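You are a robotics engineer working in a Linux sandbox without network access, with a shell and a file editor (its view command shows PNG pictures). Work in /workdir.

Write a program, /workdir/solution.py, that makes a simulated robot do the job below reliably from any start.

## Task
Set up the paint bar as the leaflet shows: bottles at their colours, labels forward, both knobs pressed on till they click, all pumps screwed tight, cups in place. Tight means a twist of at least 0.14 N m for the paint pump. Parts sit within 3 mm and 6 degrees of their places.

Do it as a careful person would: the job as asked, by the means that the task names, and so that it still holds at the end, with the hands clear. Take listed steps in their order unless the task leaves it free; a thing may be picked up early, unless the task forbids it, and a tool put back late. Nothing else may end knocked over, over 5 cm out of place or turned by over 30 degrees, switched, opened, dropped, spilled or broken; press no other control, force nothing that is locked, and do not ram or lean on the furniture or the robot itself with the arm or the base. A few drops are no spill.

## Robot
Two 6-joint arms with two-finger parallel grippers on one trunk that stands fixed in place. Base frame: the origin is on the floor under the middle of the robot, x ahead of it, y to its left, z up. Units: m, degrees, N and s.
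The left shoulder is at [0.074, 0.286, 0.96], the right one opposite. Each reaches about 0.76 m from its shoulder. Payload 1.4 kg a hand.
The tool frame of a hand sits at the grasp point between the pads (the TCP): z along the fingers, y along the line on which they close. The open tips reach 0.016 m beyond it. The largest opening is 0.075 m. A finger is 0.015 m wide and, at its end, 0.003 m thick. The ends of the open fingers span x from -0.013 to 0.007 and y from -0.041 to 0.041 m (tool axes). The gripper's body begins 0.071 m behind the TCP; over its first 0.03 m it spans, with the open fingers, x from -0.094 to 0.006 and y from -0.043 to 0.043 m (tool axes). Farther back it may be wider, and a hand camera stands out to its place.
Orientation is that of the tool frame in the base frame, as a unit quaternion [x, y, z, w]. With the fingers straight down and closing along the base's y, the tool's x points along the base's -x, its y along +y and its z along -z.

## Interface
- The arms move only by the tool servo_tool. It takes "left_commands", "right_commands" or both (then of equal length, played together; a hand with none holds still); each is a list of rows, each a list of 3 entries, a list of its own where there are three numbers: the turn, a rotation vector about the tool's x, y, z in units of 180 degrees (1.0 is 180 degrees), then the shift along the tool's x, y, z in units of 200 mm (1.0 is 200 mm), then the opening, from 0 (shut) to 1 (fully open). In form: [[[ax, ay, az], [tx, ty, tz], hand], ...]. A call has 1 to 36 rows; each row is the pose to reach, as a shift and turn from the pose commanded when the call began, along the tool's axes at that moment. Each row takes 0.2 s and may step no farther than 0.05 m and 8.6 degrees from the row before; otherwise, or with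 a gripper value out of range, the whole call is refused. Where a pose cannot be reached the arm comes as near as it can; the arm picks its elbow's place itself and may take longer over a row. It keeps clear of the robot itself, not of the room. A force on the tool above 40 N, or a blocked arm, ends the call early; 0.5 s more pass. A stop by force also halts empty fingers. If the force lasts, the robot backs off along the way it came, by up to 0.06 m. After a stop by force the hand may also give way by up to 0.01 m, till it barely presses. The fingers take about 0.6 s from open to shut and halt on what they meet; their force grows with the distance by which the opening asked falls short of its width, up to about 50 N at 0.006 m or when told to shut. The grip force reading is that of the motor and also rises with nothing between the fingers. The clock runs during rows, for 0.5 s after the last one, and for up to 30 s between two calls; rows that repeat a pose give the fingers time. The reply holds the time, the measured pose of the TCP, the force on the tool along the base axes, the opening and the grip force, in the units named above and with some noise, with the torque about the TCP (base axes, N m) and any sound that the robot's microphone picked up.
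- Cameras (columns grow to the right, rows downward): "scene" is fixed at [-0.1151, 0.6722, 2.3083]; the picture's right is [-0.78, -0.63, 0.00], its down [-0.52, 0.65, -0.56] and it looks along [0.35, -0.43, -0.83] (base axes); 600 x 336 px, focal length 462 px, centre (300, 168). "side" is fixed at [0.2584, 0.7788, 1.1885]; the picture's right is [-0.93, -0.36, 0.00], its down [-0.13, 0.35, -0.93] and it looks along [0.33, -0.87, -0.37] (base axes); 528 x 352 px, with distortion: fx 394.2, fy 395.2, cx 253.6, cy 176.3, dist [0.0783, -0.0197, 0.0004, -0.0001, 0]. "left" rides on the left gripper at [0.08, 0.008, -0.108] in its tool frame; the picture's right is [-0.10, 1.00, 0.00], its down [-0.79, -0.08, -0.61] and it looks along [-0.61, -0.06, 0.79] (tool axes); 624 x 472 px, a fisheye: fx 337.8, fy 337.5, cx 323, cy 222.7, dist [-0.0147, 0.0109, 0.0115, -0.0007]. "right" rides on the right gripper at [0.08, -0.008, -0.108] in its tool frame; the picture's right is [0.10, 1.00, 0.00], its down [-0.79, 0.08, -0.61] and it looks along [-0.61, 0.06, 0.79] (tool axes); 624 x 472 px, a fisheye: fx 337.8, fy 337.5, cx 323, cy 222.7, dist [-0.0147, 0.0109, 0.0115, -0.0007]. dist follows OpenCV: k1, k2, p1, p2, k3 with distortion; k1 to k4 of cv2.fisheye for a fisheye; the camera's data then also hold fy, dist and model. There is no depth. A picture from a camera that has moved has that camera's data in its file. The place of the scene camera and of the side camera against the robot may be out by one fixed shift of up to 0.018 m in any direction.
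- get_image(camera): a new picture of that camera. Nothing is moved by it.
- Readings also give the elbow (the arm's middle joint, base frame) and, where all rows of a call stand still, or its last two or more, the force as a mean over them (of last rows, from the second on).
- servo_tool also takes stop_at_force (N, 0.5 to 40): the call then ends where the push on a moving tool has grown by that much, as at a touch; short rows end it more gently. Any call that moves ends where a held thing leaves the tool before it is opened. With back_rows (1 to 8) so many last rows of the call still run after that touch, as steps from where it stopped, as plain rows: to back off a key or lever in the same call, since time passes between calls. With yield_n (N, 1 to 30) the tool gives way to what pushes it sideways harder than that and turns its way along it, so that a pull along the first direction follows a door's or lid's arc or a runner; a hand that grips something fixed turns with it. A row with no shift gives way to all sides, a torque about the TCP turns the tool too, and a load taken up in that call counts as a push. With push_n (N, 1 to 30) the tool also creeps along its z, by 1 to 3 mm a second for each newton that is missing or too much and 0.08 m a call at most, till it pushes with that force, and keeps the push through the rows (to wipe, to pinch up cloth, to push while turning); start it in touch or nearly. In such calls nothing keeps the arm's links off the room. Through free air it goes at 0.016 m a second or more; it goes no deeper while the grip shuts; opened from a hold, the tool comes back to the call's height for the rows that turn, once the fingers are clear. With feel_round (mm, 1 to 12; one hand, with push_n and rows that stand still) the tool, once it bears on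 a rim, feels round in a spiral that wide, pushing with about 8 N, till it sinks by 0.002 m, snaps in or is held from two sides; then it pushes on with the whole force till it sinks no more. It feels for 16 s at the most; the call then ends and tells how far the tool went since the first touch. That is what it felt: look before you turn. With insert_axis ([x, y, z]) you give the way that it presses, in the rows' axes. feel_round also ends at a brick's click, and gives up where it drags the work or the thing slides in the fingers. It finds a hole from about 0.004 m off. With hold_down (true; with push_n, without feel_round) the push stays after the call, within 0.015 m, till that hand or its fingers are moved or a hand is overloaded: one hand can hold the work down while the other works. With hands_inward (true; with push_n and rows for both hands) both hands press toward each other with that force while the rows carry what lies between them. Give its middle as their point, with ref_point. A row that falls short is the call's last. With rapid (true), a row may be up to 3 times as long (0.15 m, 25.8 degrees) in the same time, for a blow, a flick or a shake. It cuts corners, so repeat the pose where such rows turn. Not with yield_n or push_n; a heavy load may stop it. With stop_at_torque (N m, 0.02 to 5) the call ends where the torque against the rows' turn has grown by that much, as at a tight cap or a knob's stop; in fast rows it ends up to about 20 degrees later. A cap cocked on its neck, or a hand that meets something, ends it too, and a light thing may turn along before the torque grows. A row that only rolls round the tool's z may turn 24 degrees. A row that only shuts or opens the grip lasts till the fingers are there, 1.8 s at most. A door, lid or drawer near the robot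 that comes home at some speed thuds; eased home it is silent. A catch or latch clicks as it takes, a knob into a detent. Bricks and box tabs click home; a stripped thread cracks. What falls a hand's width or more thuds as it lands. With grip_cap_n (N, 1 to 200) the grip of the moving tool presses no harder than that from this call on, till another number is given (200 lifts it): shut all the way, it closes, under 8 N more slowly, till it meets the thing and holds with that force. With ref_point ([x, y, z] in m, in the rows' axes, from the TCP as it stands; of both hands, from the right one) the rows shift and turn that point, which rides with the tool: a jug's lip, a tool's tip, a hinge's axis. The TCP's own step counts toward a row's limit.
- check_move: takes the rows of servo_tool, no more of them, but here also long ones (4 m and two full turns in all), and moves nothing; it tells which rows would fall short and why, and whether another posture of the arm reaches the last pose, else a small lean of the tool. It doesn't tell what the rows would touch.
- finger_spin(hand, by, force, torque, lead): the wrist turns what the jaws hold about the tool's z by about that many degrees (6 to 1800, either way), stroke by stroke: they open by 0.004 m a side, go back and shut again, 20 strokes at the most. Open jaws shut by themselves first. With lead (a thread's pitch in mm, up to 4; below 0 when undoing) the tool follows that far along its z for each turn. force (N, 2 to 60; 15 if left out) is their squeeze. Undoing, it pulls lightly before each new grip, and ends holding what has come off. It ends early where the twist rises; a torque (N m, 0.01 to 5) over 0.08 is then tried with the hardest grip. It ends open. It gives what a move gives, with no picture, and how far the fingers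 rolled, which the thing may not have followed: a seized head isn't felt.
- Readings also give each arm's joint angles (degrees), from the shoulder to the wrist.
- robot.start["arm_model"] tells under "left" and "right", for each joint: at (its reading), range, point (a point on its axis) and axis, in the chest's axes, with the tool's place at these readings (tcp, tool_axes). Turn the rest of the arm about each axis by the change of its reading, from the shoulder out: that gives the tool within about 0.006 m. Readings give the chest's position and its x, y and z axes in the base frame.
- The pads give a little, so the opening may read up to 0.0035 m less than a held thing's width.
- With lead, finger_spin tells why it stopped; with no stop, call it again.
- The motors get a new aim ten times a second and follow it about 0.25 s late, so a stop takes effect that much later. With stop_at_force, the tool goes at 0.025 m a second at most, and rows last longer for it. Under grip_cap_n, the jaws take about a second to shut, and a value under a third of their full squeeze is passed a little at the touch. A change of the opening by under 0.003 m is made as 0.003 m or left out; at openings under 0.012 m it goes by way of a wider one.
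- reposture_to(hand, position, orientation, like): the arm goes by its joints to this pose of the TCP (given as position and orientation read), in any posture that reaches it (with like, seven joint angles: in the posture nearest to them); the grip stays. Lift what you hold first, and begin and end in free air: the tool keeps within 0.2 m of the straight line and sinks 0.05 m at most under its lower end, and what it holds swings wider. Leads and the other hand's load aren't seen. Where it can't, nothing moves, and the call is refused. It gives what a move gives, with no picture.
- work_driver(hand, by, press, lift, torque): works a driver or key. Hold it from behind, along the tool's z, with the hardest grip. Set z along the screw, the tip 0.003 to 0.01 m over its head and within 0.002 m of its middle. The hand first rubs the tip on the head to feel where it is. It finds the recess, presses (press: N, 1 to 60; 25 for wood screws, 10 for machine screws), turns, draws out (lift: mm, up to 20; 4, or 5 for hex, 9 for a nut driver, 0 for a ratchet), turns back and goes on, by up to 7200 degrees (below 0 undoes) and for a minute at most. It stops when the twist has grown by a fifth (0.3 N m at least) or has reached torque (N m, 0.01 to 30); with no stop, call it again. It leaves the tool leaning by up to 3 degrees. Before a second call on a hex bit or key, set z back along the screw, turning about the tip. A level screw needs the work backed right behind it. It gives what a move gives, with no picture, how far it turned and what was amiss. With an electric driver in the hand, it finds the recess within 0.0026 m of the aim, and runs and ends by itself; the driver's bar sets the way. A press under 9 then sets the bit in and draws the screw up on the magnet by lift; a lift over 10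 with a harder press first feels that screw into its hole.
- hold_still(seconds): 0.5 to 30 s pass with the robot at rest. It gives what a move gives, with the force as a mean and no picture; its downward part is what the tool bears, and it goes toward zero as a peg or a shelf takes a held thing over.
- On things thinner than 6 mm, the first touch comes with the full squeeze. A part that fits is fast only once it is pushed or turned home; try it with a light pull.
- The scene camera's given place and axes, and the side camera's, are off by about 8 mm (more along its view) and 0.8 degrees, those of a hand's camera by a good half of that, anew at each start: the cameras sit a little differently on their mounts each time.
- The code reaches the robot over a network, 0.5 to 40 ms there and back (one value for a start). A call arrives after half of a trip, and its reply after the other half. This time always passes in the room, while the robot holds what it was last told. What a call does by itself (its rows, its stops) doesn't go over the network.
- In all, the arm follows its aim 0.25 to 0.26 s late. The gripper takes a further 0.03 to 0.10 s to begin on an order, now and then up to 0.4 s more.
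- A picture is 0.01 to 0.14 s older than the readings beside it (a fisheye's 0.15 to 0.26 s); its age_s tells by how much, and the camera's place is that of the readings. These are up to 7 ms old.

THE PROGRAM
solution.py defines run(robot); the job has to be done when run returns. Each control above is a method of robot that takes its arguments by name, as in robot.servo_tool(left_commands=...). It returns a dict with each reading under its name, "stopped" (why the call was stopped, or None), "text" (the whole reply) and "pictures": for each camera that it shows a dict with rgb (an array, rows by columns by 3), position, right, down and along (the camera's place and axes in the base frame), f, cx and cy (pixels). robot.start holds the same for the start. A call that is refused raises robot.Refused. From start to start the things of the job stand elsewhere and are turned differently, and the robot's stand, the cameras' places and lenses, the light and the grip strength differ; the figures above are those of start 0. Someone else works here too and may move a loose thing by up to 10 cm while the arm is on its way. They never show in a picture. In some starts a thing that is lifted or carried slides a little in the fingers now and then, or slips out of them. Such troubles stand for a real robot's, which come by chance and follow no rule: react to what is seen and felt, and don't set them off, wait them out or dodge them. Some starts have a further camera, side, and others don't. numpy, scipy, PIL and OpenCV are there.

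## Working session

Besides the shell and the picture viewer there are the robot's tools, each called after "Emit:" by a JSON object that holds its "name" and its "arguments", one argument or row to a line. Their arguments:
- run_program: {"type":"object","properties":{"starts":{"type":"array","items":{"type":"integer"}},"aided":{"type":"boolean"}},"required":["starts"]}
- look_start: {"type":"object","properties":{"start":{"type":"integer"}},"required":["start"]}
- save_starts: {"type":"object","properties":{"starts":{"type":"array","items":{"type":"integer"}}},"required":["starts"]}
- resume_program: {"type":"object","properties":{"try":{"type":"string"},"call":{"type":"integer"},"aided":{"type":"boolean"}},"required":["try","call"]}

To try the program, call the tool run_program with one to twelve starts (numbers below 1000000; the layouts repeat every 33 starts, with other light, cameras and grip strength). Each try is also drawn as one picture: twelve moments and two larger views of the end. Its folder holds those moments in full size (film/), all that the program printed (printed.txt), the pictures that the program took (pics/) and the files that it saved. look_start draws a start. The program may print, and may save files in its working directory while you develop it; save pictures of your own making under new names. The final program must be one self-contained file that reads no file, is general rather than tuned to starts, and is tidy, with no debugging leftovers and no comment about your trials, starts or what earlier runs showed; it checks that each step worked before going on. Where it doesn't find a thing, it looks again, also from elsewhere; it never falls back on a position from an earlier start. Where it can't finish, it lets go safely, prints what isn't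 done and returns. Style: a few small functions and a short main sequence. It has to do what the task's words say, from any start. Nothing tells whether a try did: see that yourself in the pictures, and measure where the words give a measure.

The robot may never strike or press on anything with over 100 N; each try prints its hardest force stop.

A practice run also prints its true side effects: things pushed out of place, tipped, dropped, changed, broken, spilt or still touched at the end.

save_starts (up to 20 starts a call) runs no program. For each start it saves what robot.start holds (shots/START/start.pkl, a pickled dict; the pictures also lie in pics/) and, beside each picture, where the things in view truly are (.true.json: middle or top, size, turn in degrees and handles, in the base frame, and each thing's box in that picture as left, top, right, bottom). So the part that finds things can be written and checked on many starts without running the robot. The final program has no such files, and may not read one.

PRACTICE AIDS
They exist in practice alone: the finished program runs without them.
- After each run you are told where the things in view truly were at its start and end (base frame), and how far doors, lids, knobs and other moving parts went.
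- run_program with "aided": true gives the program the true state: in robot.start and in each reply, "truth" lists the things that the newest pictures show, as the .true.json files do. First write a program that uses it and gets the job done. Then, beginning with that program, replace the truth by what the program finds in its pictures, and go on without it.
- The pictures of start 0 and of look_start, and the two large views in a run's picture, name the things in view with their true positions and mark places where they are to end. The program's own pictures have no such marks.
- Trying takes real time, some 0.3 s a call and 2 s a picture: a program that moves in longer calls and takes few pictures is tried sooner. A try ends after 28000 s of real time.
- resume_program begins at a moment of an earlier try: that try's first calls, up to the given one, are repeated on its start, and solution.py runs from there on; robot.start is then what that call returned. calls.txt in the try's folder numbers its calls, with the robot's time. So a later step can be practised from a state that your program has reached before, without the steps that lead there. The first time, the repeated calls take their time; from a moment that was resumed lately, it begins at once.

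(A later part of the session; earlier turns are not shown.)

```bash
cd /workdir; cat w/build.py; cat w/e7.py; cat w/e4.py
```

```text
import glob, re
def source(upto='99'): return ''.join(open(f).read() for f in sorted(glob.glob('/workdir/src/*.py')) if f.split('/')[-1][:2]<=upto)
if __name__=='__main__':
    import sys
    s=source()
    if sys.argv[1]!='final': s='''__name__ = 'sol'
import sys
class _M:
    def __getattr__(s, n):
        if n not in globals(): raise AttributeError(n)
        return globals()[n]
sys.modules['sol'] = _M()
'''+s+open('/workdir/w/h.py').read()+open(sys.argv[1]).read()
    else:
        s = re.sub(r'(?m)^ +note\(.*\n', '', s).rstrip('\n') + '\n'
        assert 'note(' not in s and 'true_of' not in s
    compile(s,'solution.py','exec'); open('/workdir/solution.py','w').write(s)
def run(robot):
    global WORLD
    WORLD = world = begin(robot)
    persist(world, survey); save(world, 'survey')
    arm, out, rng = world.arms[0], [], np.random.default_rng(1)
    points = apply(world.base.pose, BASE.skin)
    azimuth, tilt, roll, distance = grid(rad(np.arange(0, 360, 15)), rad([0, 20, 40, 60]), rad(np.arange(-90, 91, 30)), (0.24, 0.3))
    tools = tool_pose(np.zeros(3), azimuth, tilt, roll)
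    sights = tools[:, :3, :3] @ unit(np.array([-0.25, 0, 1]))
    eyes = points.mean(0) - distance[:, None] * sights
    qs = arm.joints.solve(shifted(tools, eyes - apply(tools, arm.camera.local[:3, 3])))
    qs = qs[arm.joints.room(qs) > rad(3)]
    qs = qs[leaves_room(world, arm, qs, [world.other(arm).joints.q])]
    chosen = [qs[qs[:, 2].argmin()]]
    while len(chosen) < 45:
        chosen.append(qs[cdist(qs * (1, 1, 2.5, 1, 2, 0.5), np.array(chosen) * (1, 1, 2.5, 1, 2, 0.5)).min(1).argmax()])
    while chosen:
        q = chosen.pop(int(np.argmin([norm(c - arm.joints.q) for c in chosen])))
        try:
            if not go_to_any(world, arm, [q]): continue
            arm.pause(2); reply = {k: v for k, v in arm.reply.items() if k.startswith('left')}
            picture = arm.robot.get_image(camera='left')['pictures']['left']
            out.append((q, reply, picture))
        except Trouble as t:
            print(deg(q), t)
    pickle.dump((out, SPY.truth), open('probe.pkl', 'wb')); park(world, arm); print(len(out))
exec(open('/workdir/w/e3.py').read())
# forced drops: while carrying to a seat, the fingers let go for a moment
_rng = np.random.default_rng(START)
DROPS = {int(k): float(_rng.uniform(0.25, 1.0)) for k in (_rng.integers(0, 4), _rng.choice([4, 5, 6, 7, 8, 9, 10]), _rng.choice([4, 5, 7, 11, 11, 11]), _rng.integers(12, 16))}
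if START % 2: DROPS.pop(sorted(DROPS)[int(_rng.integers(len(DROPS)))])
ARMED = {}
_insert, _play = insert, Arm.play
def insert(world, plan, seat):
    k = [s is seat for s in SEATS].index(True)
    if k in DROPS: ARMED['t'] = SPY.t + 4.2 * DROPS.pop(k)
    try: _insert(world, plan, seat)
    finally: ARMED.clear()
def _p(self, orders, **o):
    if not (self.load and ARMED and not o and (SPY.t + 0.2 * len(orders) + 0.5 > ARMED['t'] or CTX.get('push') is not None)): return _play(self, orders, **o)
    k = int(np.clip((ARMED.pop('t') - SPY.t) / 0.2, 0, max(len(orders) - 3, 0))); orders = np.array([*orders, orders[-1], orders[-1]])[:k + 3]
    steps = inv(forward(self.side, self.order)) @ forward(self.side, orders)
    rows = [[(rotvec(s) / np.pi).tolist(), (s[:3, 3] / 0.2).tolist(), 0.0 if i < k else min((self.width + 0.014) / WIDEST, 1)] for i, s in enumerate(steps)]
    self.read(self.robot.servo_tool(**{self.side + '_commands': rows})); self.order = orders[-1]
    self.opening = min((self.width + 0.002) / WIDEST, 1) * WIDEST; _play(self, [self.order] * 2); self.opening = 0.0; _play(self, [self.order]); _play(self, [self.order] * 3)
    _print('\nDROP', self.load.name, SPY.n, np.round(1e3 * apply(inv(WORLD.base.pose), self.load.middle)).tolist(), 'w %.0f' % (1e3 * self.width), end=' '); note('DROP', self.load.name)
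    raise Trouble('forced drop')
Arm.play = _p
def run(robot):
    global WORLD
    WORLD = world = begin(robot); failed = []
    if robot.start.get('t', 0) > 1: DROPS.clear()
    if not world.things:
        persist(world, survey); save(world, 'survey')
    for k, seat in enumerate(SEATS):
        if is_done(world, seat) or len(failed) > 1 or 4 <= k <= 10 and failed or k > 11 and 11 in failed: continue
        if not persist(world, install, seat):
            failed.append(k); _print('\nFAILED', k, end=' '); continue
        note('done', true_of(world, occupant(world, seat))); save(world, f'{seat.name}{k}', False)
    persist(world, free_hands); save(world, 'end')
    print('\nundone', [seat.name for seat in SEATS if not is_done(world, seat)], 'cpu %.0f' % time.process_time())
```

```bash
cd /workdir/w; cat t105.py; timeout 550 python t105.py 2>&1 | tail -50
```

```text
from rs import *
np.set_printoptions(linewidth=220,suppress=True,precision=1)
W=fresh(29,103,'survey'); arm=W.arms[0]; out,truth=pickle.load(open('../runs/029_start103/probe.pkl','rb')); rows=[]
for q,r,p in out:
    T=read_tool(r,'left'); qm=inverse('left',T); arm.joints.stand_at(qm); arm.width=WIDEST; v=arm.snap(p); B=W.base.pose
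    lever=np.eye(6); lever[3:,:3]=np.cross(np.eye(3),B[:3,3]-v.camera[:3,3]).T
    f=fit(v,BASE,B,lever@spread(1.5,7)@lever.T,W.solids(W.base,*W.arms)); C=B@inv(f.pose)@v.camera; g=gap(v.camera,C); Z=rot(2,-qm[0])
    a=np.array(r['left_joint angles']); rows.append((qm,a,T,C,f.support,f.count,read_camera(p),v.camera,g,Z))
rows.sort(key=lambda r:r[0][2])
for qm,a,T,C,s,n,c,_,g,Z in rows: print(deg(qm).round(),a,'%.2f/%d'%(s,n),Z@deg(g[:3]),Z@(1e3*g[3:]),'%.1f'%(1e3*norm(gap(c,T@arm.mount)[3:])))
pickle.dump(rows,open('/tmp/probe_rows.pkl','wb')); print(deg(arm.joints.errors))
[ -48.   51.   37.   71.  -41. -103.] [ 48.2  50.9   0.   36.6  71.1 130.7 102.6] 0.64/271 [-0.4  0.7 -0.2] [-2.9 -0.2 -6.9] 0.9
[ -31.   52.   38.   66.  -15. -102.] [ 30.5  52.1   0.   38.4  66.  105.  101.6] 0.65/227 [-0.6 -0.2 -0.2] [-6.9  1.3 -3.9] 0.9
[-11.  52.  39.  69.  39. 108.] [  10.8   51.7    0.    39.2   69.2   51.1 -108.4] 0.10/330 [0.2 1.9 0.4] [-1.7 -0.8  3.3] 2.7
[ -7.  53.  41.  61.  36. -26.] [ 7.  53.   0.  41.3 60.6 53.5 25.8] 0.60/353 [ 0.1  2.6 -0.1] [-11.9  -1.2 -12.6] 1.2
[-36.  52.  43.  57.  -3.  56.] [ 36.2  51.9   0.   42.6  57.3  92.6 -56.1] 0.63/254 [ 0.1 -0.  -0.3] [-4.8  1.1 -5.3] 2.0
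[-59.  57.  45.  63. -61. -83.] [ 58.6  57.2   0.   45.4  63.4 151.3  83.3] 0.57/334 [-0.2  0.8 -0.1] [-0.3  3.1 -5.3] 0.9
[-50.  57.  48.  47. -36.  33.] [ 50.2  56.6   0.   48.3  46.4 126.3 -33.1] 0.64/225 [-0.1  0.3 -0.3] [-0.2  3.2 -5.2] 2.1
[-28.  48.  48.  61.  14. 107.] [  28.1   48.2    0.    48.1   61.5   75.6 -107.2] 0.64/295 [ 0.  -0.4 -0. ] [-4.4  0.3 -4.3] 2.5
[-35.  37.  57.  57.  -2.  87.] [ 35.5  37.    0.   57.3  57.3  92.1 -86.6] 0.68/261 [ 0.  -0.  -0.3] [ 1.1  0.2 -3.9] 2.4
[-25.  43.  59.  50.  -4. -97.] [24.8 42.8  0.  59.2 49.8 93.7 97.4] 0.66/218 [-0.3  0.3 -0.3] [-0.6  1.5 -4. ] 1.4
[-46.  39.  62.  48. -35. -52.] [ 46.2  38.7   0.   61.6  47.7 124.7  51.5] 0.55/303 [-0.2  0.6 -0.3] [ 2.6  2.3 -1.9] 1.0
[-42.  41.  68.  31. -26.  -3.] [ 42.2  40.8   0.   67.8  30.7 115.5   3.1] 0.59/225 [ 0.2  0.3 -0.3] [ 3.   2.  -2.2] 1.7
[-18.  40.  69.  31.  25.   6.] [18.1 40.1  0.  68.6 31.  64.7 -6.5] 0.56/290 [ 0.3 -0.2 -0.1] [ 1.7  0.3 -2.1] 1.9
[ -51.   46.   72.   36.  -60. -100.] [ 51.5  46.1   0.   71.6  36.5 150.   99.7] 0.62/252 [-0.3  0.8 -0.1] [ 2.6  2.8 -5.2] 0.9
[  2.  48.  73.  31.  58. -22.] [-2.1 47.7  0.  72.7 31.  32.3 22.3] 0.56/324 [ 0.2  0.2 -0. ] [ 2.1 -1.7 -0.3] 1.9
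[-14.  32.  74.  45.  34.  87.] [ 13.5  32.    0.   73.6  44.7  55.7 -86.8] 0.57/283 [ 0.1 -0.5  0. ] [ 1.7  0.  -0.5] 2.5
[-62.  44.  83.  22. -58.  27.] [ 62.1  43.8   0.   83.1  21.9 147.9 -26.9] 0.63/234 [ 0.2  0.5 -0.4] [ 3.7  4.  -5.4] 2.4
[ -45.   27.   84.   38.  -34. -111.] [ 44.6  26.6   0.   83.5  38.2 123.7 110.9] 0.63/253 [-0.4  0.2 -0.4] [ 2.5  1.3 -2.1] 0.9
[-39.  32.  85.  17. -15.  13.] [ 38.8  32.3   0.   85.2  16.7 105.1 -13.3] 0.53/268 [-0.  -0.1 -0.4] [ 4.2  2.7 -4.1] 2.0
[-18.  31.  88.  28.  32. 111.] [  18.5   30.7    0.    88.1   28.4   57.9 -111.5] 0.60/327 [ 0.2 -0.3 -0. ] [ 3.7 -0.1 -0.1] 2.9
[-14.  32.  91.  12.  19. -64.] [14.5 31.7  0.  90.7 12.5 70.6 63.9] 0.68/186 [ 0.2 -0.2 -0.2] [ 4.2  0.5 -1.1] 1.2
[-57.  32.  92.  19. -56. -55.] [ 57.2  32.2   0.   91.7  19.1 145.8  54.8] 0.57/373 [ 0.   0.4 -0.5] [ 3.4  2.8 -3.6] 1.5
[-29.  27.  93.  13.  10.  44.] [ 28.9  26.7   0.   93.3  13.   79.6 -44.2] 0.59/244 [ 0.2 -0.2  0. ] [ 4.2  1.2 -1.6] 2.2
[-34.  25.  96.  15. -20. -85.] [ 33.6  25.2   0.   95.7  14.6 110.4  85.3] 0.58/216 [-0.3  0.1 -0.2] [ 4.1  1.9 -1.6] 0.8
[-23.  15. 101.  15.   5. -53.] [ 22.7  15.2   0.  101.1  15.3  85.   53.4] 0.62/283 [ 0.1 -0.2 -0.1] [ 4.7  0.3 -0.7] 1.5
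[ -2.  27. 108.  -5.  48. -20.] [  2.1  26.8   0.  107.7  -4.7  42.4  20.1] 0.55/285 [ 0.3 -0.1  0.2] [ 4.7 -2.  -2.2] 2.0
[ -56.   23.  108.   10.  -55. -114.] [ 56.3  23.4   0.  108.   10.  145.  114.3] 0.59/271 [-0.2  0.5 -0.5] [ 3.9  2.1 -4.6] 1.1
[-38.  22. 109.   1.  -5.  85.] [ 38.2  21.8   0.  109.3   0.8  94.8 -85.2] 0.64/277 [-0.  -0.4 -0.3] [ 4.8  2.  -3.4] 2.7
[-10.  30. 110.  -3.  52. 109.] [   9.8   29.7    0.   109.6   -2.9   38.1 -109.1] 0.50/297 [-0.2 -0.3  0.2] [ 4.9 -0.  -1.7] 2.8
[-46.  26. 110. -16. -38. -26.] [ 45.9  26.2   0.  110.  -15.8 128.4  25.5] 0.55/316 [ 0.1  0.2 -0.4] [ 5.4  3.9 -2.2] 1.4
[ -30.   11.  110.   11.   -9. -100.] [ 29.8  10.7   0.  110.5  11.4  99.1 100.2] 0.61/253 [-0.2 -0.2 -0.4] [ 3.6  1.3 -1.1] 1.3
[-26.   9. 115.  10.  11. 106.] [  26.4    8.9    0.   114.6    9.9   78.4 -106.1] 0.64/316 [-0.1 -0.8 -0.1] [ 4.   1.  -1.4] 2.9
[-59.  28. 116. -14. -49.  52.] [ 59.3  27.6   0.  115.7 -14.3 138.6 -52.4] 0.63/263 [ 0.2  0.2 -0.3] [ 5.   3.9 -4.9] 2.7
[-39.  20. 121. -28. -20. -11.] [ 38.7  19.5   0.  121.2 -28.  110.2  11.1] 0.54/289 [ 0.2 -0.1 -0.2] [ 6.7  2.8 -2.3] 1.9
[-21.  20. 121. -27.  21.  14.] [ 20.9  19.7   0.  121.5 -27.3  68.9 -13.7] 0.55/291 [ 0.2 -0.5  0.2] [ 5.6 -0.1 -3.1] 2.3
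[-17.  22. 126. -28.  37.  86.] [ 17.1  22.2   0.  126.2 -28.1  53.4 -86.3] 0.59/292 [-0.1 -0.5  0.2] [ 5.5  0.3 -1.9] 2.7
[-48.  12. 131. -22. -40. -88.] [ 48.2  11.9   0.  130.8 -21.9 130.3  87.6] 0.58/272 [-0.1  0.3 -0.4] [ 5.3  2.3 -3.4] 1.6
[-38.  21. 131. -41.  -7.  57.] [ 38.5  20.6   0.  131.5 -41.2  96.8 -57. ] 0.59/236 [ 0.3 -0.2 -0.1] [ 5.7  2.2 -2.4] 2.9
[ -6.  17. 131. -31.  34. -68.] [  6.1  16.8   0.  131.6 -31.3  56.4  67.6] 0.61/239 [ 0.3 -0.4 -0. ] [ 5.7 -1.  -2.7] 1.9
[-52.  17. 137. -36. -31.  71.] [ 51.9  16.6   0.  136.7 -36.4 121.3 -71.2] 0.67/261 [ 0.1 -0.1 -0.3] [ 5.6  3.2 -4.9] 3.2
[-25.   5. 137. -31.   5. -26.] [ 24.6   4.8   0.  137.4 -30.6  85.3  25.9] 0.60/300 [ 0.1 -0.3 -0.1] [ 6.8  1.2 -3. ] 1.8
[-34.   8. 146. -41. -16. -99.] [ 33.9   7.8   0.  145.9 -41.1 106.1  98.9] 0.60/236 [-0.1 -0.1 -0.4] [ 5.4  2.5 -4. ] 2.0
[-21.   9. 147. -44.  21. 104.] [  21.     9.4    0.   147.3  -43.5   69.1 -103.7] 0.61/322 [-0.1 -0.5 -0.1] [ 5.5  1.1 -3.5] 3.3
[-38.  10. 147. -46.  -7.  87.] [ 38.3  10.5   0.  147.3 -45.7  97.3 -87.2] 0.63/303 [ 0.  -0.4 -0.2] [ 5.5  1.9 -4.7] 2.9
[ 0.3  0.1  0.4  6.6  1.  -0.9  0.  -0.   0.2  0.5 -0.   0.   0.  -0.  -0.  -0.  -0.   0. ]
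```

```bash
cd /workdir/w; cat t72.py; grep -c "left the tool" ../runs/02[0-9]*/printed.txt ../runs/02[0-9]*/log.txt 2>/dev/null | grep -v ":0"; for r in ../runs/027*; do echo $r; cat $r/printed.txt | cut -c1-110; done; grep -l DROP ../runs/*/printed.txt | cut -d/ -f3 | cut -d_ -f1 | uniq -c
```

```text
import glob,re
for f in sorted(glob.glob('/workdir/runs/0[12][0-9]_start*/log.txt')):
    L=open(f,errors='ignore').read().split('\n'); take=None; t0=None; p0=None
    for i,l in enumerate(L):
        if l.startswith('#  take'): take=l.split()[2]+' '+' '.join(l.split()[6:10])
        m=re.match(r'(\d+) t=([\d.]+) .*p=\[([^\]]*)\].* w=([\d.]+)',l)
        if m and 'grip_cap_n' in l and float(m[4])>2: t0=float(m[2]); p0=m[3]; n0=int(m[1])
        if m and 'left the tool' in l:
            nxt=next((x for x in L[i:] if 'SETBACK' in x),'').split('|')[-1].replace('take_stop < play < follow < _f < ','')
            print(f.split('/')[3],m[1],take,'dt %.1f'%(float(m[2])-t0),'from',[round(float(v)) for v in p0.split()],'at',[round(float(v)) for v in m[3].split()],nxt[:50])
../runs/020_start15/printed.txt:3
../runs/020_start16/printed.txt:1
../runs/020_start18/printed.txt:1
../runs/021_start22/printed.txt:1
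../runs/021_start24/printed.txt:2
../runs/021_start25/printed.txt:2
../runs/021_start26/printed.txt:1
../runs/022_start31/printed.txt:1
../runs/022_start33/printed.txt:1
../runs/027_start100/printed.txt:1
../runs/027_start102/printed.txt:3
../runs/027_start103/printed.txt:2
../runs/027_start104/printed.txt:1
../runs/027_start105/printed.txt:2
../runs/027_start107/printed.txt:1
../runs/027_start109/printed.txt:1
../runs/020_start15/log.txt:6
../runs/020_start16/log.txt:2
../runs/020_start18/log.txt:2
../runs/021_start22/log.txt:2
../runs/021_start24/log.txt:4
../runs/021_start25/log.txt:4
../runs/021_start26/log.txt:2
../runs/022_start31/log.txt:2
../runs/022_start33/log.txt:2
../runs/023_start35/log.txt:2
../runs/023_start40/log.txt:2
../runs/023_start6/log.txt:4
../runs/024_start7/log.txt:2
../runs/024_start71/log.txt:2
../runs/024_start72/log.txt:2
../runs/024_start82/log.txt:2
../runs/024_start84/log.txt:4
../runs/024_start87/log.txt:1
../runs/024_start90/log.txt:2
../runs/025_start76/log.txt:2
../runs/025_start83/log.txt:2
../runs/025_start94/log.txt:2
../runs/025_start95/log.txt:2
../runs/027_start100
Setback: the rail is not where it was
Setback: the right arm was stopped in row 6 (right hand): the held thing left the tool; the commanded pose is 
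The paint bar is set up.
../runs/027_start101
Setback: the right arm has met something
The paint bar is set up.
../runs/027_start102
Setback: the left arm was stopped in row 5 (left hand): the held thing left the tool; the commanded pose is no
Setback: the left arm was stopped in row 9 (left hand): the held thing left the tool; the commanded pose is no
Setback: the blue is not where it was
Setback: the fingers missed the pump
Setback: the fingers missed the pump
Setback: the left arm was stopped in row 5 (left hand): the held thing left the tool; the commanded pose is no
Setback: no cup is to be seen
Setback: no cup is to be seen
Setback: no cup is to be seen
Setback: no cup is to be seen
Setback: no cup is to be seen
Setback: no cup is to be seen
Setback: no cup is to be seen
Setback: no cup is to be seen
Setback: no cup is to be seen
Not done: cup
../runs/027_start103
Setback: the left arm was stopped in row 7 (left hand): the held thing left the tool; the commanded pose is no
Setback: the red is not where it was
Setback: the right arm was stopped in row 4 (right hand): the held thing left the tool; the commanded pose is 
Setback: the left arm was stopped in row 1 (left hand): the arm was blocked (hand on something outside); the c
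Setback: the knob does not sit in its seat
Setback: the knob is not where it was
Setback: the knob is not where it was
Setback: the knob is not where it was
Setback: the knob is not where it was
Setback: the knob is not where it was
Setback: the knob is not where it was
Setback: the knob is not where it was
Not done: knob, pump, pump, pump, pump, rail, cup, cup, cup, cup
../runs/027_start104
Setback: the right arm was stopped in row 2 (right hand): the held thing left the tool; the commanded pose is 
The paint bar is set up.
../runs/027_start105
Setback: the right arm was stopped in row 7 (right hand): the held thing left the tool; the commanded pose is 
Setback: the left arm was stopped in row 1 (left hand): the held thing left the tool; the commanded pose is no
The paint bar is set up.
../runs/027_start106
The paint bar is set up.
../runs/027_start107
Setback: the right arm was stopped in row 9 (right hand): the held thing left the tool; the commanded pose is 
The paint bar is set up.
../runs/027_start108
The paint bar is set up.
../runs/027_start109
Setback: the right arm was stopped in row 6 (right hand): the held thing left the tool; the commanded pose is 
The paint bar is set up.
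     10 023
     10 024
```

```bash
cd /workdir/w; cat rs.py; cat ../src/25_kinds.py ../src/68_seats.py; cat ../src/65_grips.py; head -5 ../runs/027_start102/calls.txt | cut -c1-300
```

```text
# rebuild the views of the survey that follows a checkpoint
from vis import *
import glob,json
def views_after(W,run,st,a,b):
    V=[]
    fs=sorted(glob.glob(f'/workdir/runs/{int(run):03d}_start{st}/pics/*.png'),key=lambda s:int(s.split('/')[-1].split('_')[0]))
    for f in fs:
        n,side=f.split('/')[-1][:-4].split('_')
        if not a<int(n)<=b or side not in SIDES: continue
        p=json.load(open(f[:-3]+'json')); p['rgb']=cv2.imread(f)[...,::-1]; arm=W.arms[side=='right']; q0=arm.joints.q
        arm.joints.stand_at(inverse(side,read_camera(p)@inv(arm.mount))); arm.width=WIDEST; v=arm.snap(p); v.screens=[(Balls(*W.other(arm).balls(posture(W.other(arm),*SURVEY[-1]))),np.eye(4))]; v.n=int(n); V.append(v)
    return V
def fresh(run,st,tag):
    W=ck(run,st,tag); W.tried=[]; [setattr(a,"stops",np.zeros((0,6))) for a in W.arms]
    for t in W.known: t.kind=KINDS[t.name]; t.shape=t.kind.shape
    return W
if __name__=='__main__':
    W=fresh(18,6,'trouble1826'); V=views_after(W,18,6,1826,1879); print([v.n for v in V]); W.recall(V,[W.base]); W.recall(V)
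    print(W.base.pose[:3,3],[ (t.name,t.pose[:3,3]) for t in W.named('rack','right tray')])
    kind=KINDS['pump']; spots=np.stack(grid(np.arange(W.edge,0.85,0.005),np.arange(-0.77,0.6,0.005)),1)
    for tw in W.named('pump'): spots=spots[norm(spots-tw.pose[:2,3],axis=1)>0.022]
    for rests in kind.rests:
        for T in hunches(V,kind,rests,spots,5):
            e,T2,_=W.weigh(V,'pump',T); print(T[:3,3],T[:3,2],'%.1f'%e,W.vacant(PUMP,T,0.008))
def picno(run,st,n):
    """pics-folder number of the last picture taken up to log call n"""
    import re
    ns=[int(l.split()[0]) for l in open(f'/workdir/runs/{int(run):03d}_start{st}/log.txt',errors='ignore') if re.match(r'\d+ pic',l)]
    fs=sorted(k for f in glob.glob(f'/workdir/runs/{int(run):03d}_start{st}/pics/*.png') if (k:=int(f.split('/')[-1].split('_')[0])))
    k=sum(x<=n for x in ns); return fs[k-1] if k else 0
def views_between(W,run,st,a,b): return views_after(W,run,st,picno(run,st,a),picno(run,st,b))
def turns(count, span=360):
    return at(yaw=rad(span) * np.arange(count) / count)


def lying(z, lean=90):
    return pose(rot(1, rad(lean)), (0, 0, z))


# A kind of thing: how many there are, groups of poses in which it may rest (but for x and y), a point that
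# shows a telling paint, how many places to try, the edge support that proves it, how far it may lean
# (degrees), how far to the left of the base it is laid out, its weight (N), and how it may lie after a fall.
Kind = namedtuple("Kind", "shape number rests key seeds proof lean sides weight fallen", defaults=[0.0, []])
TABLE, TRAY_TOP = 0.74, 0.746
STANDING = at(z=0.743)
TOPPLING = (*COLOURS, "cup")
PERCHES = (0.012, 0.024, 0.038, 0.12, 0.14)
LEFT, RIGHT, MIDDLE = (0.0, 0.62), (-0.62, -0.08), (-0.25, 0.25)
KINDS = {
    "base": Kind(BASE, 1, [turns(72) @ at(z=TABLE)], ((33, -59, 24), "red"), 250, 0.4, 0.05, MIDDLE, 6.0),
    "left tray": Kind(TRAY, 1, [turns(1) @ at(z=TABLE)], ((0, 0, 6), "tray"), 2000, 0.2, 0.05, (0.15, 0.5)),
    "right tray": Kind(TRAY, 1, [turns(1) @ at(z=TABLE)], ((0, 0, 6), "tray"), 2000, 0.2, 0.05, (-0.5, -0.15)),
    "rack": Kind(RACK, 1, [turns(36, 180) @ at(z=TRAY_TOP)], ((0, 0, 105), "wood"), 1200, 0.33, 0.2, RIGHT),
    **{colour: Kind(BOTTLES[colour], 1, [turns(6, 90) @ STANDING], ((0, 0, 80), colour), 1500 if colour == "white" else 200, 0.3, 0.5, LEFT,
                    2.7, [turns(24) @ lying(TABLE + 0.026 * np.sin(rad(lean)), lean) for lean in (90, 65, 45, 25)]) for colour in COLOURS[::-1]},
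    "plate": Kind(PLATE, 1, [turns(36, 180) @ at(z=0.753)], ((0, 0, 8), "wood"), 1500, 0.35, 1, RIGHT, 0.5, [turns(36, 180) @ STANDING]),
    "rail": Kind(RAIL, 1, [turns(36, 180) @ STANDING], ((0, 0, 16), "slate"), 900, 0.35, 1.5, (-0.15, 0.6), 1.0),
    "leaflet": Kind(LEAFLET, 1, [turns(1) @ lying(TABLE, -65)], ((10, 0, 0), "white"), 2000, 0.2, 4, MIDDLE),
    "cup": Kind(CUP, 4, [turns(1) @ STANDING], ((0, 0, 20), "cup"), 3000, 0.4, 3, LEFT,
                0.0, [turns(12) @ lying(0.758, 82), turns(1) @ lying(0.775, 180)]),
    "knob": Kind(KNOB, 2, [turns(9, 180) @ lying(0.754), turns(1) @ at(z=0.76)], ((0, 0, 0), "teal"), 150, 0.5, 2, RIGHT),
    "pump": Kind(PUMP, 4, [turns(36) @ lying(0.76), turns(1) @ at(z=0.86), turns(6) @ lying(0.856, 15)], ((0, 0, 0), "black"), 500, 0.33, 5, RIGHT,
                 0.25, [turns(24) @ lying(z, lean) for z, lean in ((0.76, 110), (0.77, 135), (0.78, 70), (0.81, 50), (0.83, 30))]),
}


# Where each thing belongs on the base: its poses there, the mouths that it passes on its way in, the highest first,
# and how far over its place it may be let go. A square thing is hooked in by a corner, and drawn aside with a force (N).
# A mouth tells how far over its place the thing is there, the point that enters first (from the thing's origin, in the
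# base's axes), and the play.
Seat = namedtuple("Seat", "name poses mouths proud draw", defaults=[0.0042, 0.0])
Mouth = namedtuple("Mouth", "rim foot play", defaults=[0.0015])
STATION_XS, POST_XS, BACK_Y, FRONT_Y = (np.array(mm) / 1e3 for mm in (STATIONS, POSTS, BACK_ROW, FRONT_ROW))
SEATS = (
    *[Seat(colour, at([x], BACK_Y, 0.008), [Mouth(0.016, (0.024, -0.024, 0))], 0.0053, 1.0) for colour, x in zip(COLOURS, STATION_XS)],
    Seat("plate", at(0, BACK_Y, 0.1175) @ turns(2), [Mouth(0.0335, (0, 0, 0))], 0.011),
    *[Seat("knob", at(x, BACK_Y, 0.1415) @ turns(36), [Mouth(0.024, (0, 0, -0.0145))], 0.008) for x in POST_XS],
    *[Seat("pump", at(x, BACK_Y, 0.1447) @ turns(36), [Mouth(0.107, (0, 0, -0.1075), 0.004), Mouth(0.0085, (0, 0, -0.009))]) for x in STATION_XS],
    Seat("rail", at(0, FRONT_Y, 0.018) @ turns(2), [Mouth(0.006, (0.13, -0.023, 0))], draw=2.5),
    *[Seat("cup", at(x, FRONT_Y, 0.023) @ turns(12), [Mouth(0.011, (0, 0, 0))], 0.009) for x in STATION_XS[::-1]],
)
PARTS = {seat.name for seat in SEATS}


# ---------------------------------------------------------------- ways to hold the things

GRIP = np.dtype([("pose", float, (4, 4)), ("width", float), ("opening", float), ("cost", float), ("final", bool), ("skew", float)])
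ROUND = np.arange(0, 360, 10)


def grips(point, depth, width, opening, azimuths, tilts, rolls=(0, 180), best=0, cost=0.0, final=True, skews=(0,), axis=(0, 0)):
    """Grips in a thing's own axes (mm, degrees), with the finger tips this deep past the point.
    The point is turned about the axis by each azimuth. Those that are not final only serve to lay the thing elsewhere.
    Fingers that come skew swing the thing round as they shut."""
    azimuth, tilt, roll, skew = grid(azimuths, tilts, rolls, skews)
    found = np.zeros(len(tilt), GRIP)
    points = (rot(2, rad(azimuth)) @ np.array(point) + (*axis, 0)) / 1e3
    found["pose"] = tool_pose(points, rad(azimuth), rad(tilt), rad(roll)) @ at(z=depth / 1e3 - 0.016)
    found["width"], found["opening"], found["final"], found["skew"] = width / 1e3, opening / 1e3, final, rad(skew)
    found["cost"] = cost + abs(tilt - best) / 60 + abs(skew) / 12
    return found


def as_taken(grips):
    """The grips as the fingers come to them."""
    taken = grips.copy()
    taken["pose"] = grips["pose"] @ at(yaw=grips["skew"])
    return taken


def usable(shape, *families):
    """The grips in which the hand, but for its finger tips, is clear of the thing, both shut and open."""
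    found = np.concatenate(families)
    for version, key, room in ((np.copy, "width", 0.004), (as_taken, "opening", 0.0)):
        balls = hand_balls(found[key] + room)
        free = clearance([(shape, np.eye(4))], apply(version(found)["pose"], balls[..., :3]), balls[..., 3])
        found = found[((free > np.clip(-0.1 * balls[..., 2] - 0.002, 0.0005, 0.01)) | (balls[..., 2] > 0.004)).all(1)]
    return found


GRIPS = {
    "base": usable(BASE, *[grips((way * BACK_ROW, y, 24), 9, 16.6, 42, [90 * way], (0, 15, 30, 45), cost=abs(y) / 2)
                           for way in (1, -1) for y in (0, 66, -66)],
                   *[grips((x, way * 61.4, 24), 9, 11.3, 36, [90 - 90 * way], (0, 15, 30, 45), cost=0.5) for way in (1, -1) for x in (33, -33)]),
    **dict.fromkeys(COLOURS, usable(
        BOTTLES["white"], grips((0, 0, 123.5), 10, 22, 50, ROUND, (0, 15, 30, 45, 60, 75, 88), best=20),
        *[grips((0, 0, z), 4, 47.2, opening, (0, 90, 180, 270), np.arange(30, 151, 15), best=60, cost=cost + abs(z - 60) / 40, final=False)
          for z in (20, 40, 60, 85) for opening, cost in ((66, 1), (58, 2))])),
    "plate": usable(PLATE, *[grips((x, 0, 4), 5, 42, opening, (0, 180), (0, 10, 20, 30, 45), cost=cost + abs(x) / 30)
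                             for x in range(-66, 67, 22) for opening, cost in ((62, 0), (53, 1))]),
    "knob": usable(KNOB, *[grips((0, 0, 3), depth, 18.4, 36, ROUND, np.arange(0, 140, 10), best=45, cost=cost) for depth, cost in ((6.5, 0), (3.5, 0.5))],
                   grips((0, 0, 0), 5, 29, 44, ROUND, [90], (90, 270), best=90, cost=1, final=False)),
    "pump": usable(PUMP, *[grips((0, 0, z), depth, 33, 50, ROUND, np.arange(0, 130, 10), best=30, cost=cost) for z, depth, cost in ((0, 9, 0), (2, 4, 0.4))],
                   *[grips((0, 0, z), 4.5, width, width + 18, ROUND, np.arange(30, 151, 15), best=90, cost=cost, final=False)
                     for z, width, cost in ((-22, 12, 0.5), (-55, 6, 1), (30, 21, 1))],
                   *[grips((0, 0, z), 4, 6, 20, ROUND, np.arange(30, 151, 10), best=90, cost=cost, final=False, skews=(-26, -13, 0, 13, 26))
                     for z, cost in ((-78, 1.2), (-100, 1.5))],
                   *[grips((0, 0, z), 2, width, width + 10, np.arange(0, 360, 7.5), np.arange(20, 161, 10), best=90, cost=6, final=False, skews=skews)
                     for z, width, skews in ((30, 21, (-10, 0, 10)), (17, 9, (-10, 0, 10)), (-100, 6, (-26, -13, 0, 13, 26)))],
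                   *[grips(point, 4, width, width + 10, ROUND, [90], (90, 270), best=90, cost=cost, final=False, skews=(-13, 0, 13))
                     for point, width, cost in (((-12, 0, 0), 18, 1), ((-9.5, 0, 30), 10.8, 6))]),
    "rail": usable(RAIL, grips((0, 0, 10), 4, 46, 66, (0, 180), (0, 15, 30, 45), final=False),
                   grips((2, 0, 16), 6, 32, 44, (90, 270), (0, 20, 40, 45, 50), best=45),
                   *[grips((x, y, 16), 6, 6, 20, (0, 180), (0, 15, 30), cost=0.5) for x in (33, -33) for y in (20, -20)]),
    "cup": usable(CUP, grips((0, 0, 29), 7, 38, 53, ROUND, (0, 15, 30, 45), best=15),
                  grips((0, 0, 24), 6, 37.5, 53, ROUND, (45, 55, 65), best=15, cost=1),
                  *[grips((0, 0, z), 6, width, 53, ROUND, tilts, best=90, cost=2, final=False)
                    for z, width, tilts in ((20, 37, (75, 90, 105)), (12, 34.5, (120, 135, 150)))]),
}
# The grips that draw a far base nearer by a post, the shut fingers just over a knob, and the grips that turn a pump.
WORKING_GRIPS = {
    "base": usable(BASE, *[grips((0, 0, 75), 10, 11.6, 40, ROUND, (45, 60, 75), best=60, axis=(x, BACK_ROW)) for x in POSTS]),
    "knob": usable(KNOB, grips((0, 0, 14.5), -5, 0, 0, ROUND, (5, 10, 15, 25), [0], best=10)),
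    "pump": usable(Shape(PUMP.solids, bulges=[Prism(None, 12, 18, 26, 35, 21.5)]),
                   grips((0, 0, 3), 5, 33, 45, ROUND, (5, 15, 25, 35), [0], best=15),
                   grips((-2, 0, 30), 4, 21, 34, (-20, -10, 0, 10, 20, 160, 170, 180, 190, 200), (5, 15, 25, 35), [0], best=15, cost=9)),
}


1 1.8 s servo_tool
2 3.6 s servo_tool
3 5.3 s servo_tool
4 6.1 s servo_tool
5 6.1 s get_image
```

```bash
cd /workdir/w; python t72.py | cut -c1-190; for r in ../runs/023* ../runs/024*; do echo "$(basename $r): $(grep -E 'DROP|FAILED|undone' $r/printed.txt | sed -E 's/\| [0-9]+ [^|]*//g' | tr '\n' ' ' | cut -c1-260)"; done
```

```text
018_start10 428 red tilt 30 w 22 dt 1.5 from [471, 459, 877] at [479, 461, 920]  glide < take < take < fetch < install
018_start2 1686 rail tilt 45 w 32 dt 6.7 from [414, 138, 768] at [442, 122, 1024]  travel < insert < install
018_start3 127 white tilt 60 w 22 dt 1.7 from [669, 213, 869] at [675, 211, 915]  glide < take < take < fetch < install
018_start3 1894 rail tilt 30 w 6 dt 5.9 from [480, -185, 927] at [355, -435, 1025]  travel < park < free_hands
018_start6 88 white tilt 45 w 22 dt 1.6 from [704, 207, 880] at [712, 206, 926]  glide < take < take < fetch < install
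018_start6 160 white tilt 45 w 22 dt 1.4 from [706, 208, 876] at [719, 206, 944]  glide < take < take < fetch < install
018_start6 1273 pump tilt 52 w 33 dt 20.0 from [429, -54, 894] at [416, -29, 893]  turn_once < screw_on < install
018_start8 1415 rail tilt 30 w 6 dt 3.7 from [513, 381, 764] at [534, 329, 840]  travel < insert < install
020_start15 85 white tilt 30 w 22 dt 1.5 from [575, 224, 873] at [578, 224, 908]  glide < take < take < fetch < install
020_start15 1712 pump tilt 42 w 33 dt 14.8 from [432, -176, 896] at [451, -181, 894]  turn_once < screw_on < install
020_start15 1780 pump tilt 42 w 33 dt 8.5 from [428, -180, 889] at [447, -190, 889]  turn_once < screw_on < install
020_start16 775 pump tilt 30 w 33 dt 15.5 from [441, -20, 897] at [448, 9, 893]  turn_once < screw_on < install
020_start18 467 knob tilt 0 w 18 dt 4.8 from [313, -331, 763] at [308, -204, 792]  travel < set_down < fetch < install
021_start22 1228 cup tilt 45 w 38 dt 4.7 from [460, 232, 776] at [389, 113, 887]  travel < insert < install
021_start24 137 yellow tilt 30 w 22 dt 1.5 from [529, 270, 878] at [540, 269, 924]  glide < take < take < fetch < install
021_start24 1273 pump tilt 25 w 33 dt 8.9 from [437, -66, 894] at [453, -51, 893]  twist_on < turn_once < screw_on < install
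021_start25 1310 cup tilt 45 w 38 dt 3.2 from [458, 409, 784] at [460, 409, 814]  glide < take < take < fetch < install
021_start25 1311 cup tilt 45 w 38 dt 3.6 from [458, 409, 784] at [460, 410, 814]  take_stop < play < pause < snap < snap < look < _
021_start26 1078 pump tilt 11 w 33 dt 13.2 from [427, -113, 894] at [447, -99, 891]  glide < turn_once < screw_on < install
022_start31 141 yellow tilt 30 w 22 dt 6.5 from [517, 276, 878] at [537, -7, 935]  travel < insert < install
022_start33 740 pump tilt 41 w 33 dt 18.7 from [432, 8, 897] at [444, 38, 892]  twist_on < turn_once < screw_on < install
023_start35 413 knob tilt 39 w 18 dt 4.6 from [369, -361, 758] at [318, -298, 878]  take_stop < play < _p < follow < _f < travel < in
023_start40 334 blue tilt 30 w 22 dt 9.1 from [490, 616, 873] at [563, 152, 929]  take_stop < play < _p < follow < _f < travel < in
023_start6 370 plate tilt 20 w 42 dt 1.7 from [518, -294, 767] at [520, -298, 798]  take_stop < play < _p < follow < _f < glide < tak
023_start6 943 pump tilt 27 w 33 dt 5.3 from [436, 5, 895] at [416, -2, 883]  take_stop < play < _p < follow < _f < twist_on < 
024_start7 439 plate tilt 10 w 42 dt 1.4 from [422, 3, 770] at [423, 3, 802]  take_stop < play < _p < follow < _f < glide < tak
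024_start71 1684 pump tilt 52 w 33 dt 16.3 from [483, -180, 894] at [499, -187, 892]  take_stop < play < _p < follow < _f < twist_on < 
024_start72 1270 pump tilt 10 w 33 dt 9.2 from [427, -118, 892] at [445, -100, 891]  take_stop < play < _p < follow < _f < glide < tur
024_start82 1705 pump tilt 35 w 33 dt 8.9 from [455, -197, 894] at [465, -186, 892]  take_stop < play < _p < follow < _f < twist_on < 
024_start84 61 None dt 1.6 from [450, -70, 775] at [462, -62, 826]  take_stop < play < _p < follow < _f < glide < set
024_start84 584 blue tilt 45 w 22 dt 1.4 from [482, 368, 868] at [487, 369, 905]  take_stop < play < _p < follow < _f < glide < tak
024_start87 175 red tilt 60 w 22 dt 4.9 from [717, 374, 862] at [713, 303, 928]  _p < follow < _f < travel < insert < insert < ins
024_start90 1380 pump tilt 13 w 33 dt 8.3 from [436, -66, 892] at [456, -53, 894]  take_stop < play < _p < follow < _f < glide < tur
025_start76 295 red tilt 30 w 22 dt 10.9 from [470, 452, 875] at [504, -49, 938]  travel < insert < install
025_start83 787 pump tilt 40 w 33 dt 16.1 from [429, -11, 900] at [445, 18, 902]  glide < turn_once < screw_on < install
025_start94 196 yellow tilt 30 w 22 dt 2.0 from [552, 262, 872] at [553, 262, 902]  take_stop < play < pause < snap < snap < look < _
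025_start95 1226 pump tilt 50 w 33 dt 19.9 from [436, -180, 893] at [444, -198, 891]  glide < turn_once < screw_on < install
023_start35: DROP white 105 [-94.0, 96.0, 187.0] w 0  DROP rail 1553 [-161.0, -58.0, 172.0] w 0  DROP cup 1718 [-178.0, -30.0, 99.0] w 0  undone [] cpu 224 
023_start36: DROP yellow 206 [-43.0, -63.0, 131.0] w 0  DROP knob 516 [253.0, 124.0, 116.0] w 0  DROP pump 779 [-181.0, 65.0, 202.0] w 0  DROP cup 1820 [-148.0, -33.0, 88.0] w 0  undone [] cpu 266 
023_start38: DROP white 145 [-331.0, -4.0, 186.0] w 0  FAILED 0  DROP cup 1402 [-306.0, 32.0, 100.0] w 0  FAILED 15 en2548  undone ['white', 'plate', 'knob', 'knob', 'pump', 'pump', 'pump', 'pump', 'cup'] cpu 1103 
023_start40: DROP red 220 [-8.0, 205.0, 137.0] w 0  FAILED 4  DROP cup 996 [-90.0, -64.0, 80.0] w 1  FAILED 15 en1727  undone ['plate', 'knob', 'knob', 'pump', 'pump', 'pump', 'pump', 'cup'] cpu 274 
023_start45: DROP blue 238 [-132.0, 119.0, 254.0] w 0  DROP pump 867 [-20.0, 72.0, 243.0] w 0  DROP cup 1634 [-359.0, -51.0, 122.0] w 0  undone [] cpu 264 
023_start49: DROP white 88 [-85.0, 84.0, 135.0] w 0  FAILED 0  FAILED 11 en1195  undone ['white', 'plate', 'knob', 'knob', 'pump', 'pump', 'pump', 'pump', 'rail', 'cup', 'cup', 'cup', 'cup'] cpu 315 
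023_start51: DROP yellow 236 [-159.0, 144.0, 134.0] w 0  FAILED 1  DROP rail 755 [-159.0, -24.0, 109.0] w 0  DROP cup 909 [-246.0, -48.0, 90.0] w 0  undone ['yellow', 'plate', 'knob', 'knob', 'pump', 'pump', 'pump', 'pump'] cpu 161 
023_start53: DROP blue 294 [-181.0, 120.0, 242.0] w 0  FAILED 3  DROP rail 850 [-219.0, 33.0, 242.0] w 0  undone ['blue', 'plate', 'knob', 'knob', 'pump', 'pump', 'pump', 'pump'] cpu 148 
023_start6: DROP yellow 162 [-205.0, 206.0, 132.0] w 0  DROP pump 651 [-61.0, 62.0, 231.0] w 0  DROP rail 1869 [-135.0, 25.0, 237.0] w 0  DROP cup 2035 [-88.0, -20.0, 208.0] w 0  FAILED 15 en2620  undone ['cup'] cpu 394 
023_start64: DROP red 212 [-481.0, 184.0, 132.0] w 0  FAILED 2  DROP rail 692 [-155.0, -25.0, 107.0] w 0  DROP cup 897 [-362.0, -65.0, 108.0] w 0  FAILED 15 en1836  undone ['red', 'plate', 'knob', 'knob', 'pump', 'pump', 'pump', 'pump', 'cup'] cpu 511 
024_start7: DROP blue 273 [-132.0, 144.0, 119.0] w 0  DROP pump 1082 [484.0, 220.0, 210.0] w 0  FAILED 9  FAILED 11  undone ['pump', 'pump', 'rail', 'cup', 'cup', 'cup', 'cup'] cpu 452 
024_start71: DROP blue 329 [-281.0, 140.0, 169.0] w 0  DROP knob 496 [163.0, 115.0, 170.0] w 0  DROP pump 739 [61.0, 95.0, 238.0] w 0  undone [] cpu 311 
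024_start72: DROP blue 234 [-365.0, 235.0, 138.0] w 0  DROP pump 954 [81.0, 145.0, 237.0] w 0  DROP rail 1556 [-191.0, -39.0, 81.0] w 0  FAILED 11 en2375  undone ['rail', 'cup', 'cup', 'cup', 'cup'] cpu 421 
024_start82: DROP red 181 [-283.0, 206.0, 134.0] w 0  DROP pump 1370 [-315.0, 253.0, 244.0] w 0  DROP rail 1802 [-176.0, 51.0, 223.0] w 0  DROP cup 2155 [-295.0, -95.0, 134.0] w 0  undone [] cpu 328 
024_start84: DROP red 457 [-31.0, 144.0, 133.0] w 0  DROP knob 748 [263.0, 65.0, 93.0] w 0  DROP pump 1368 [57.0, 91.0, 214.0] w 0  DROP cup 1991 [-228.0, -100.0, 80.0] w 0  FAILED 15 en2801  undone ['cup'] cpu 752 
024_start86: DROP blue 223 [-347.0, 206.0, 135.0] w 0  DROP knob 395 [228.0, 113.0, 167.0] w 0  DROP pump 764 [-29.0, 38.0, 230.0] w 0  DROP cup 1693 [-192.0, -31.0, 92.0] w 0  FAILED 15 en2734  undone ['cup'] cpu 709 
024_start87: DROP red 178 [-285.0, 316.0, 133.0] w 0  DROP plate 348 [117.0, 59.0, 209.0] w 0  DROP cup 1432 [-134.0, -37.0, 86.0] w 0  undone [] cpu 190 
024_start90: DROP red 241 [-25.0, 165.0, 193.0] w 0  DROP plate 454 [50.0, 55.0, 180.0] w 0  DROP knob 703 [453.0, 4.0, 154.0] w 0  DROP cup 1794 [-380.0, -66.0, 126.0] w 0  FAILED 15 en2730  undone ['cup'] cpu 606 
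024_start92: DROP yellow 170 [-154.0, 174.0, 131.0] w 0  DROP pump 837 [468.0, 48.0, 108.0] w 0  DROP rail 1429 [-219.0, -32.0, 149.0] w 0  DROP cup 1545 [-31.0, -4.0, 248.0] w 0  FAILED 15 en2711  undone ['cup'] cpu 779 
024_start97: DROP plate 298 [143.0, 46.0, 257.0] w 0  DROP pump 865 [-31.0, 38.0, 228.0] w 0  DROP cup 1573 [-119.0, -49.0, 129.0] w 0  undone [] cpu 252 
```

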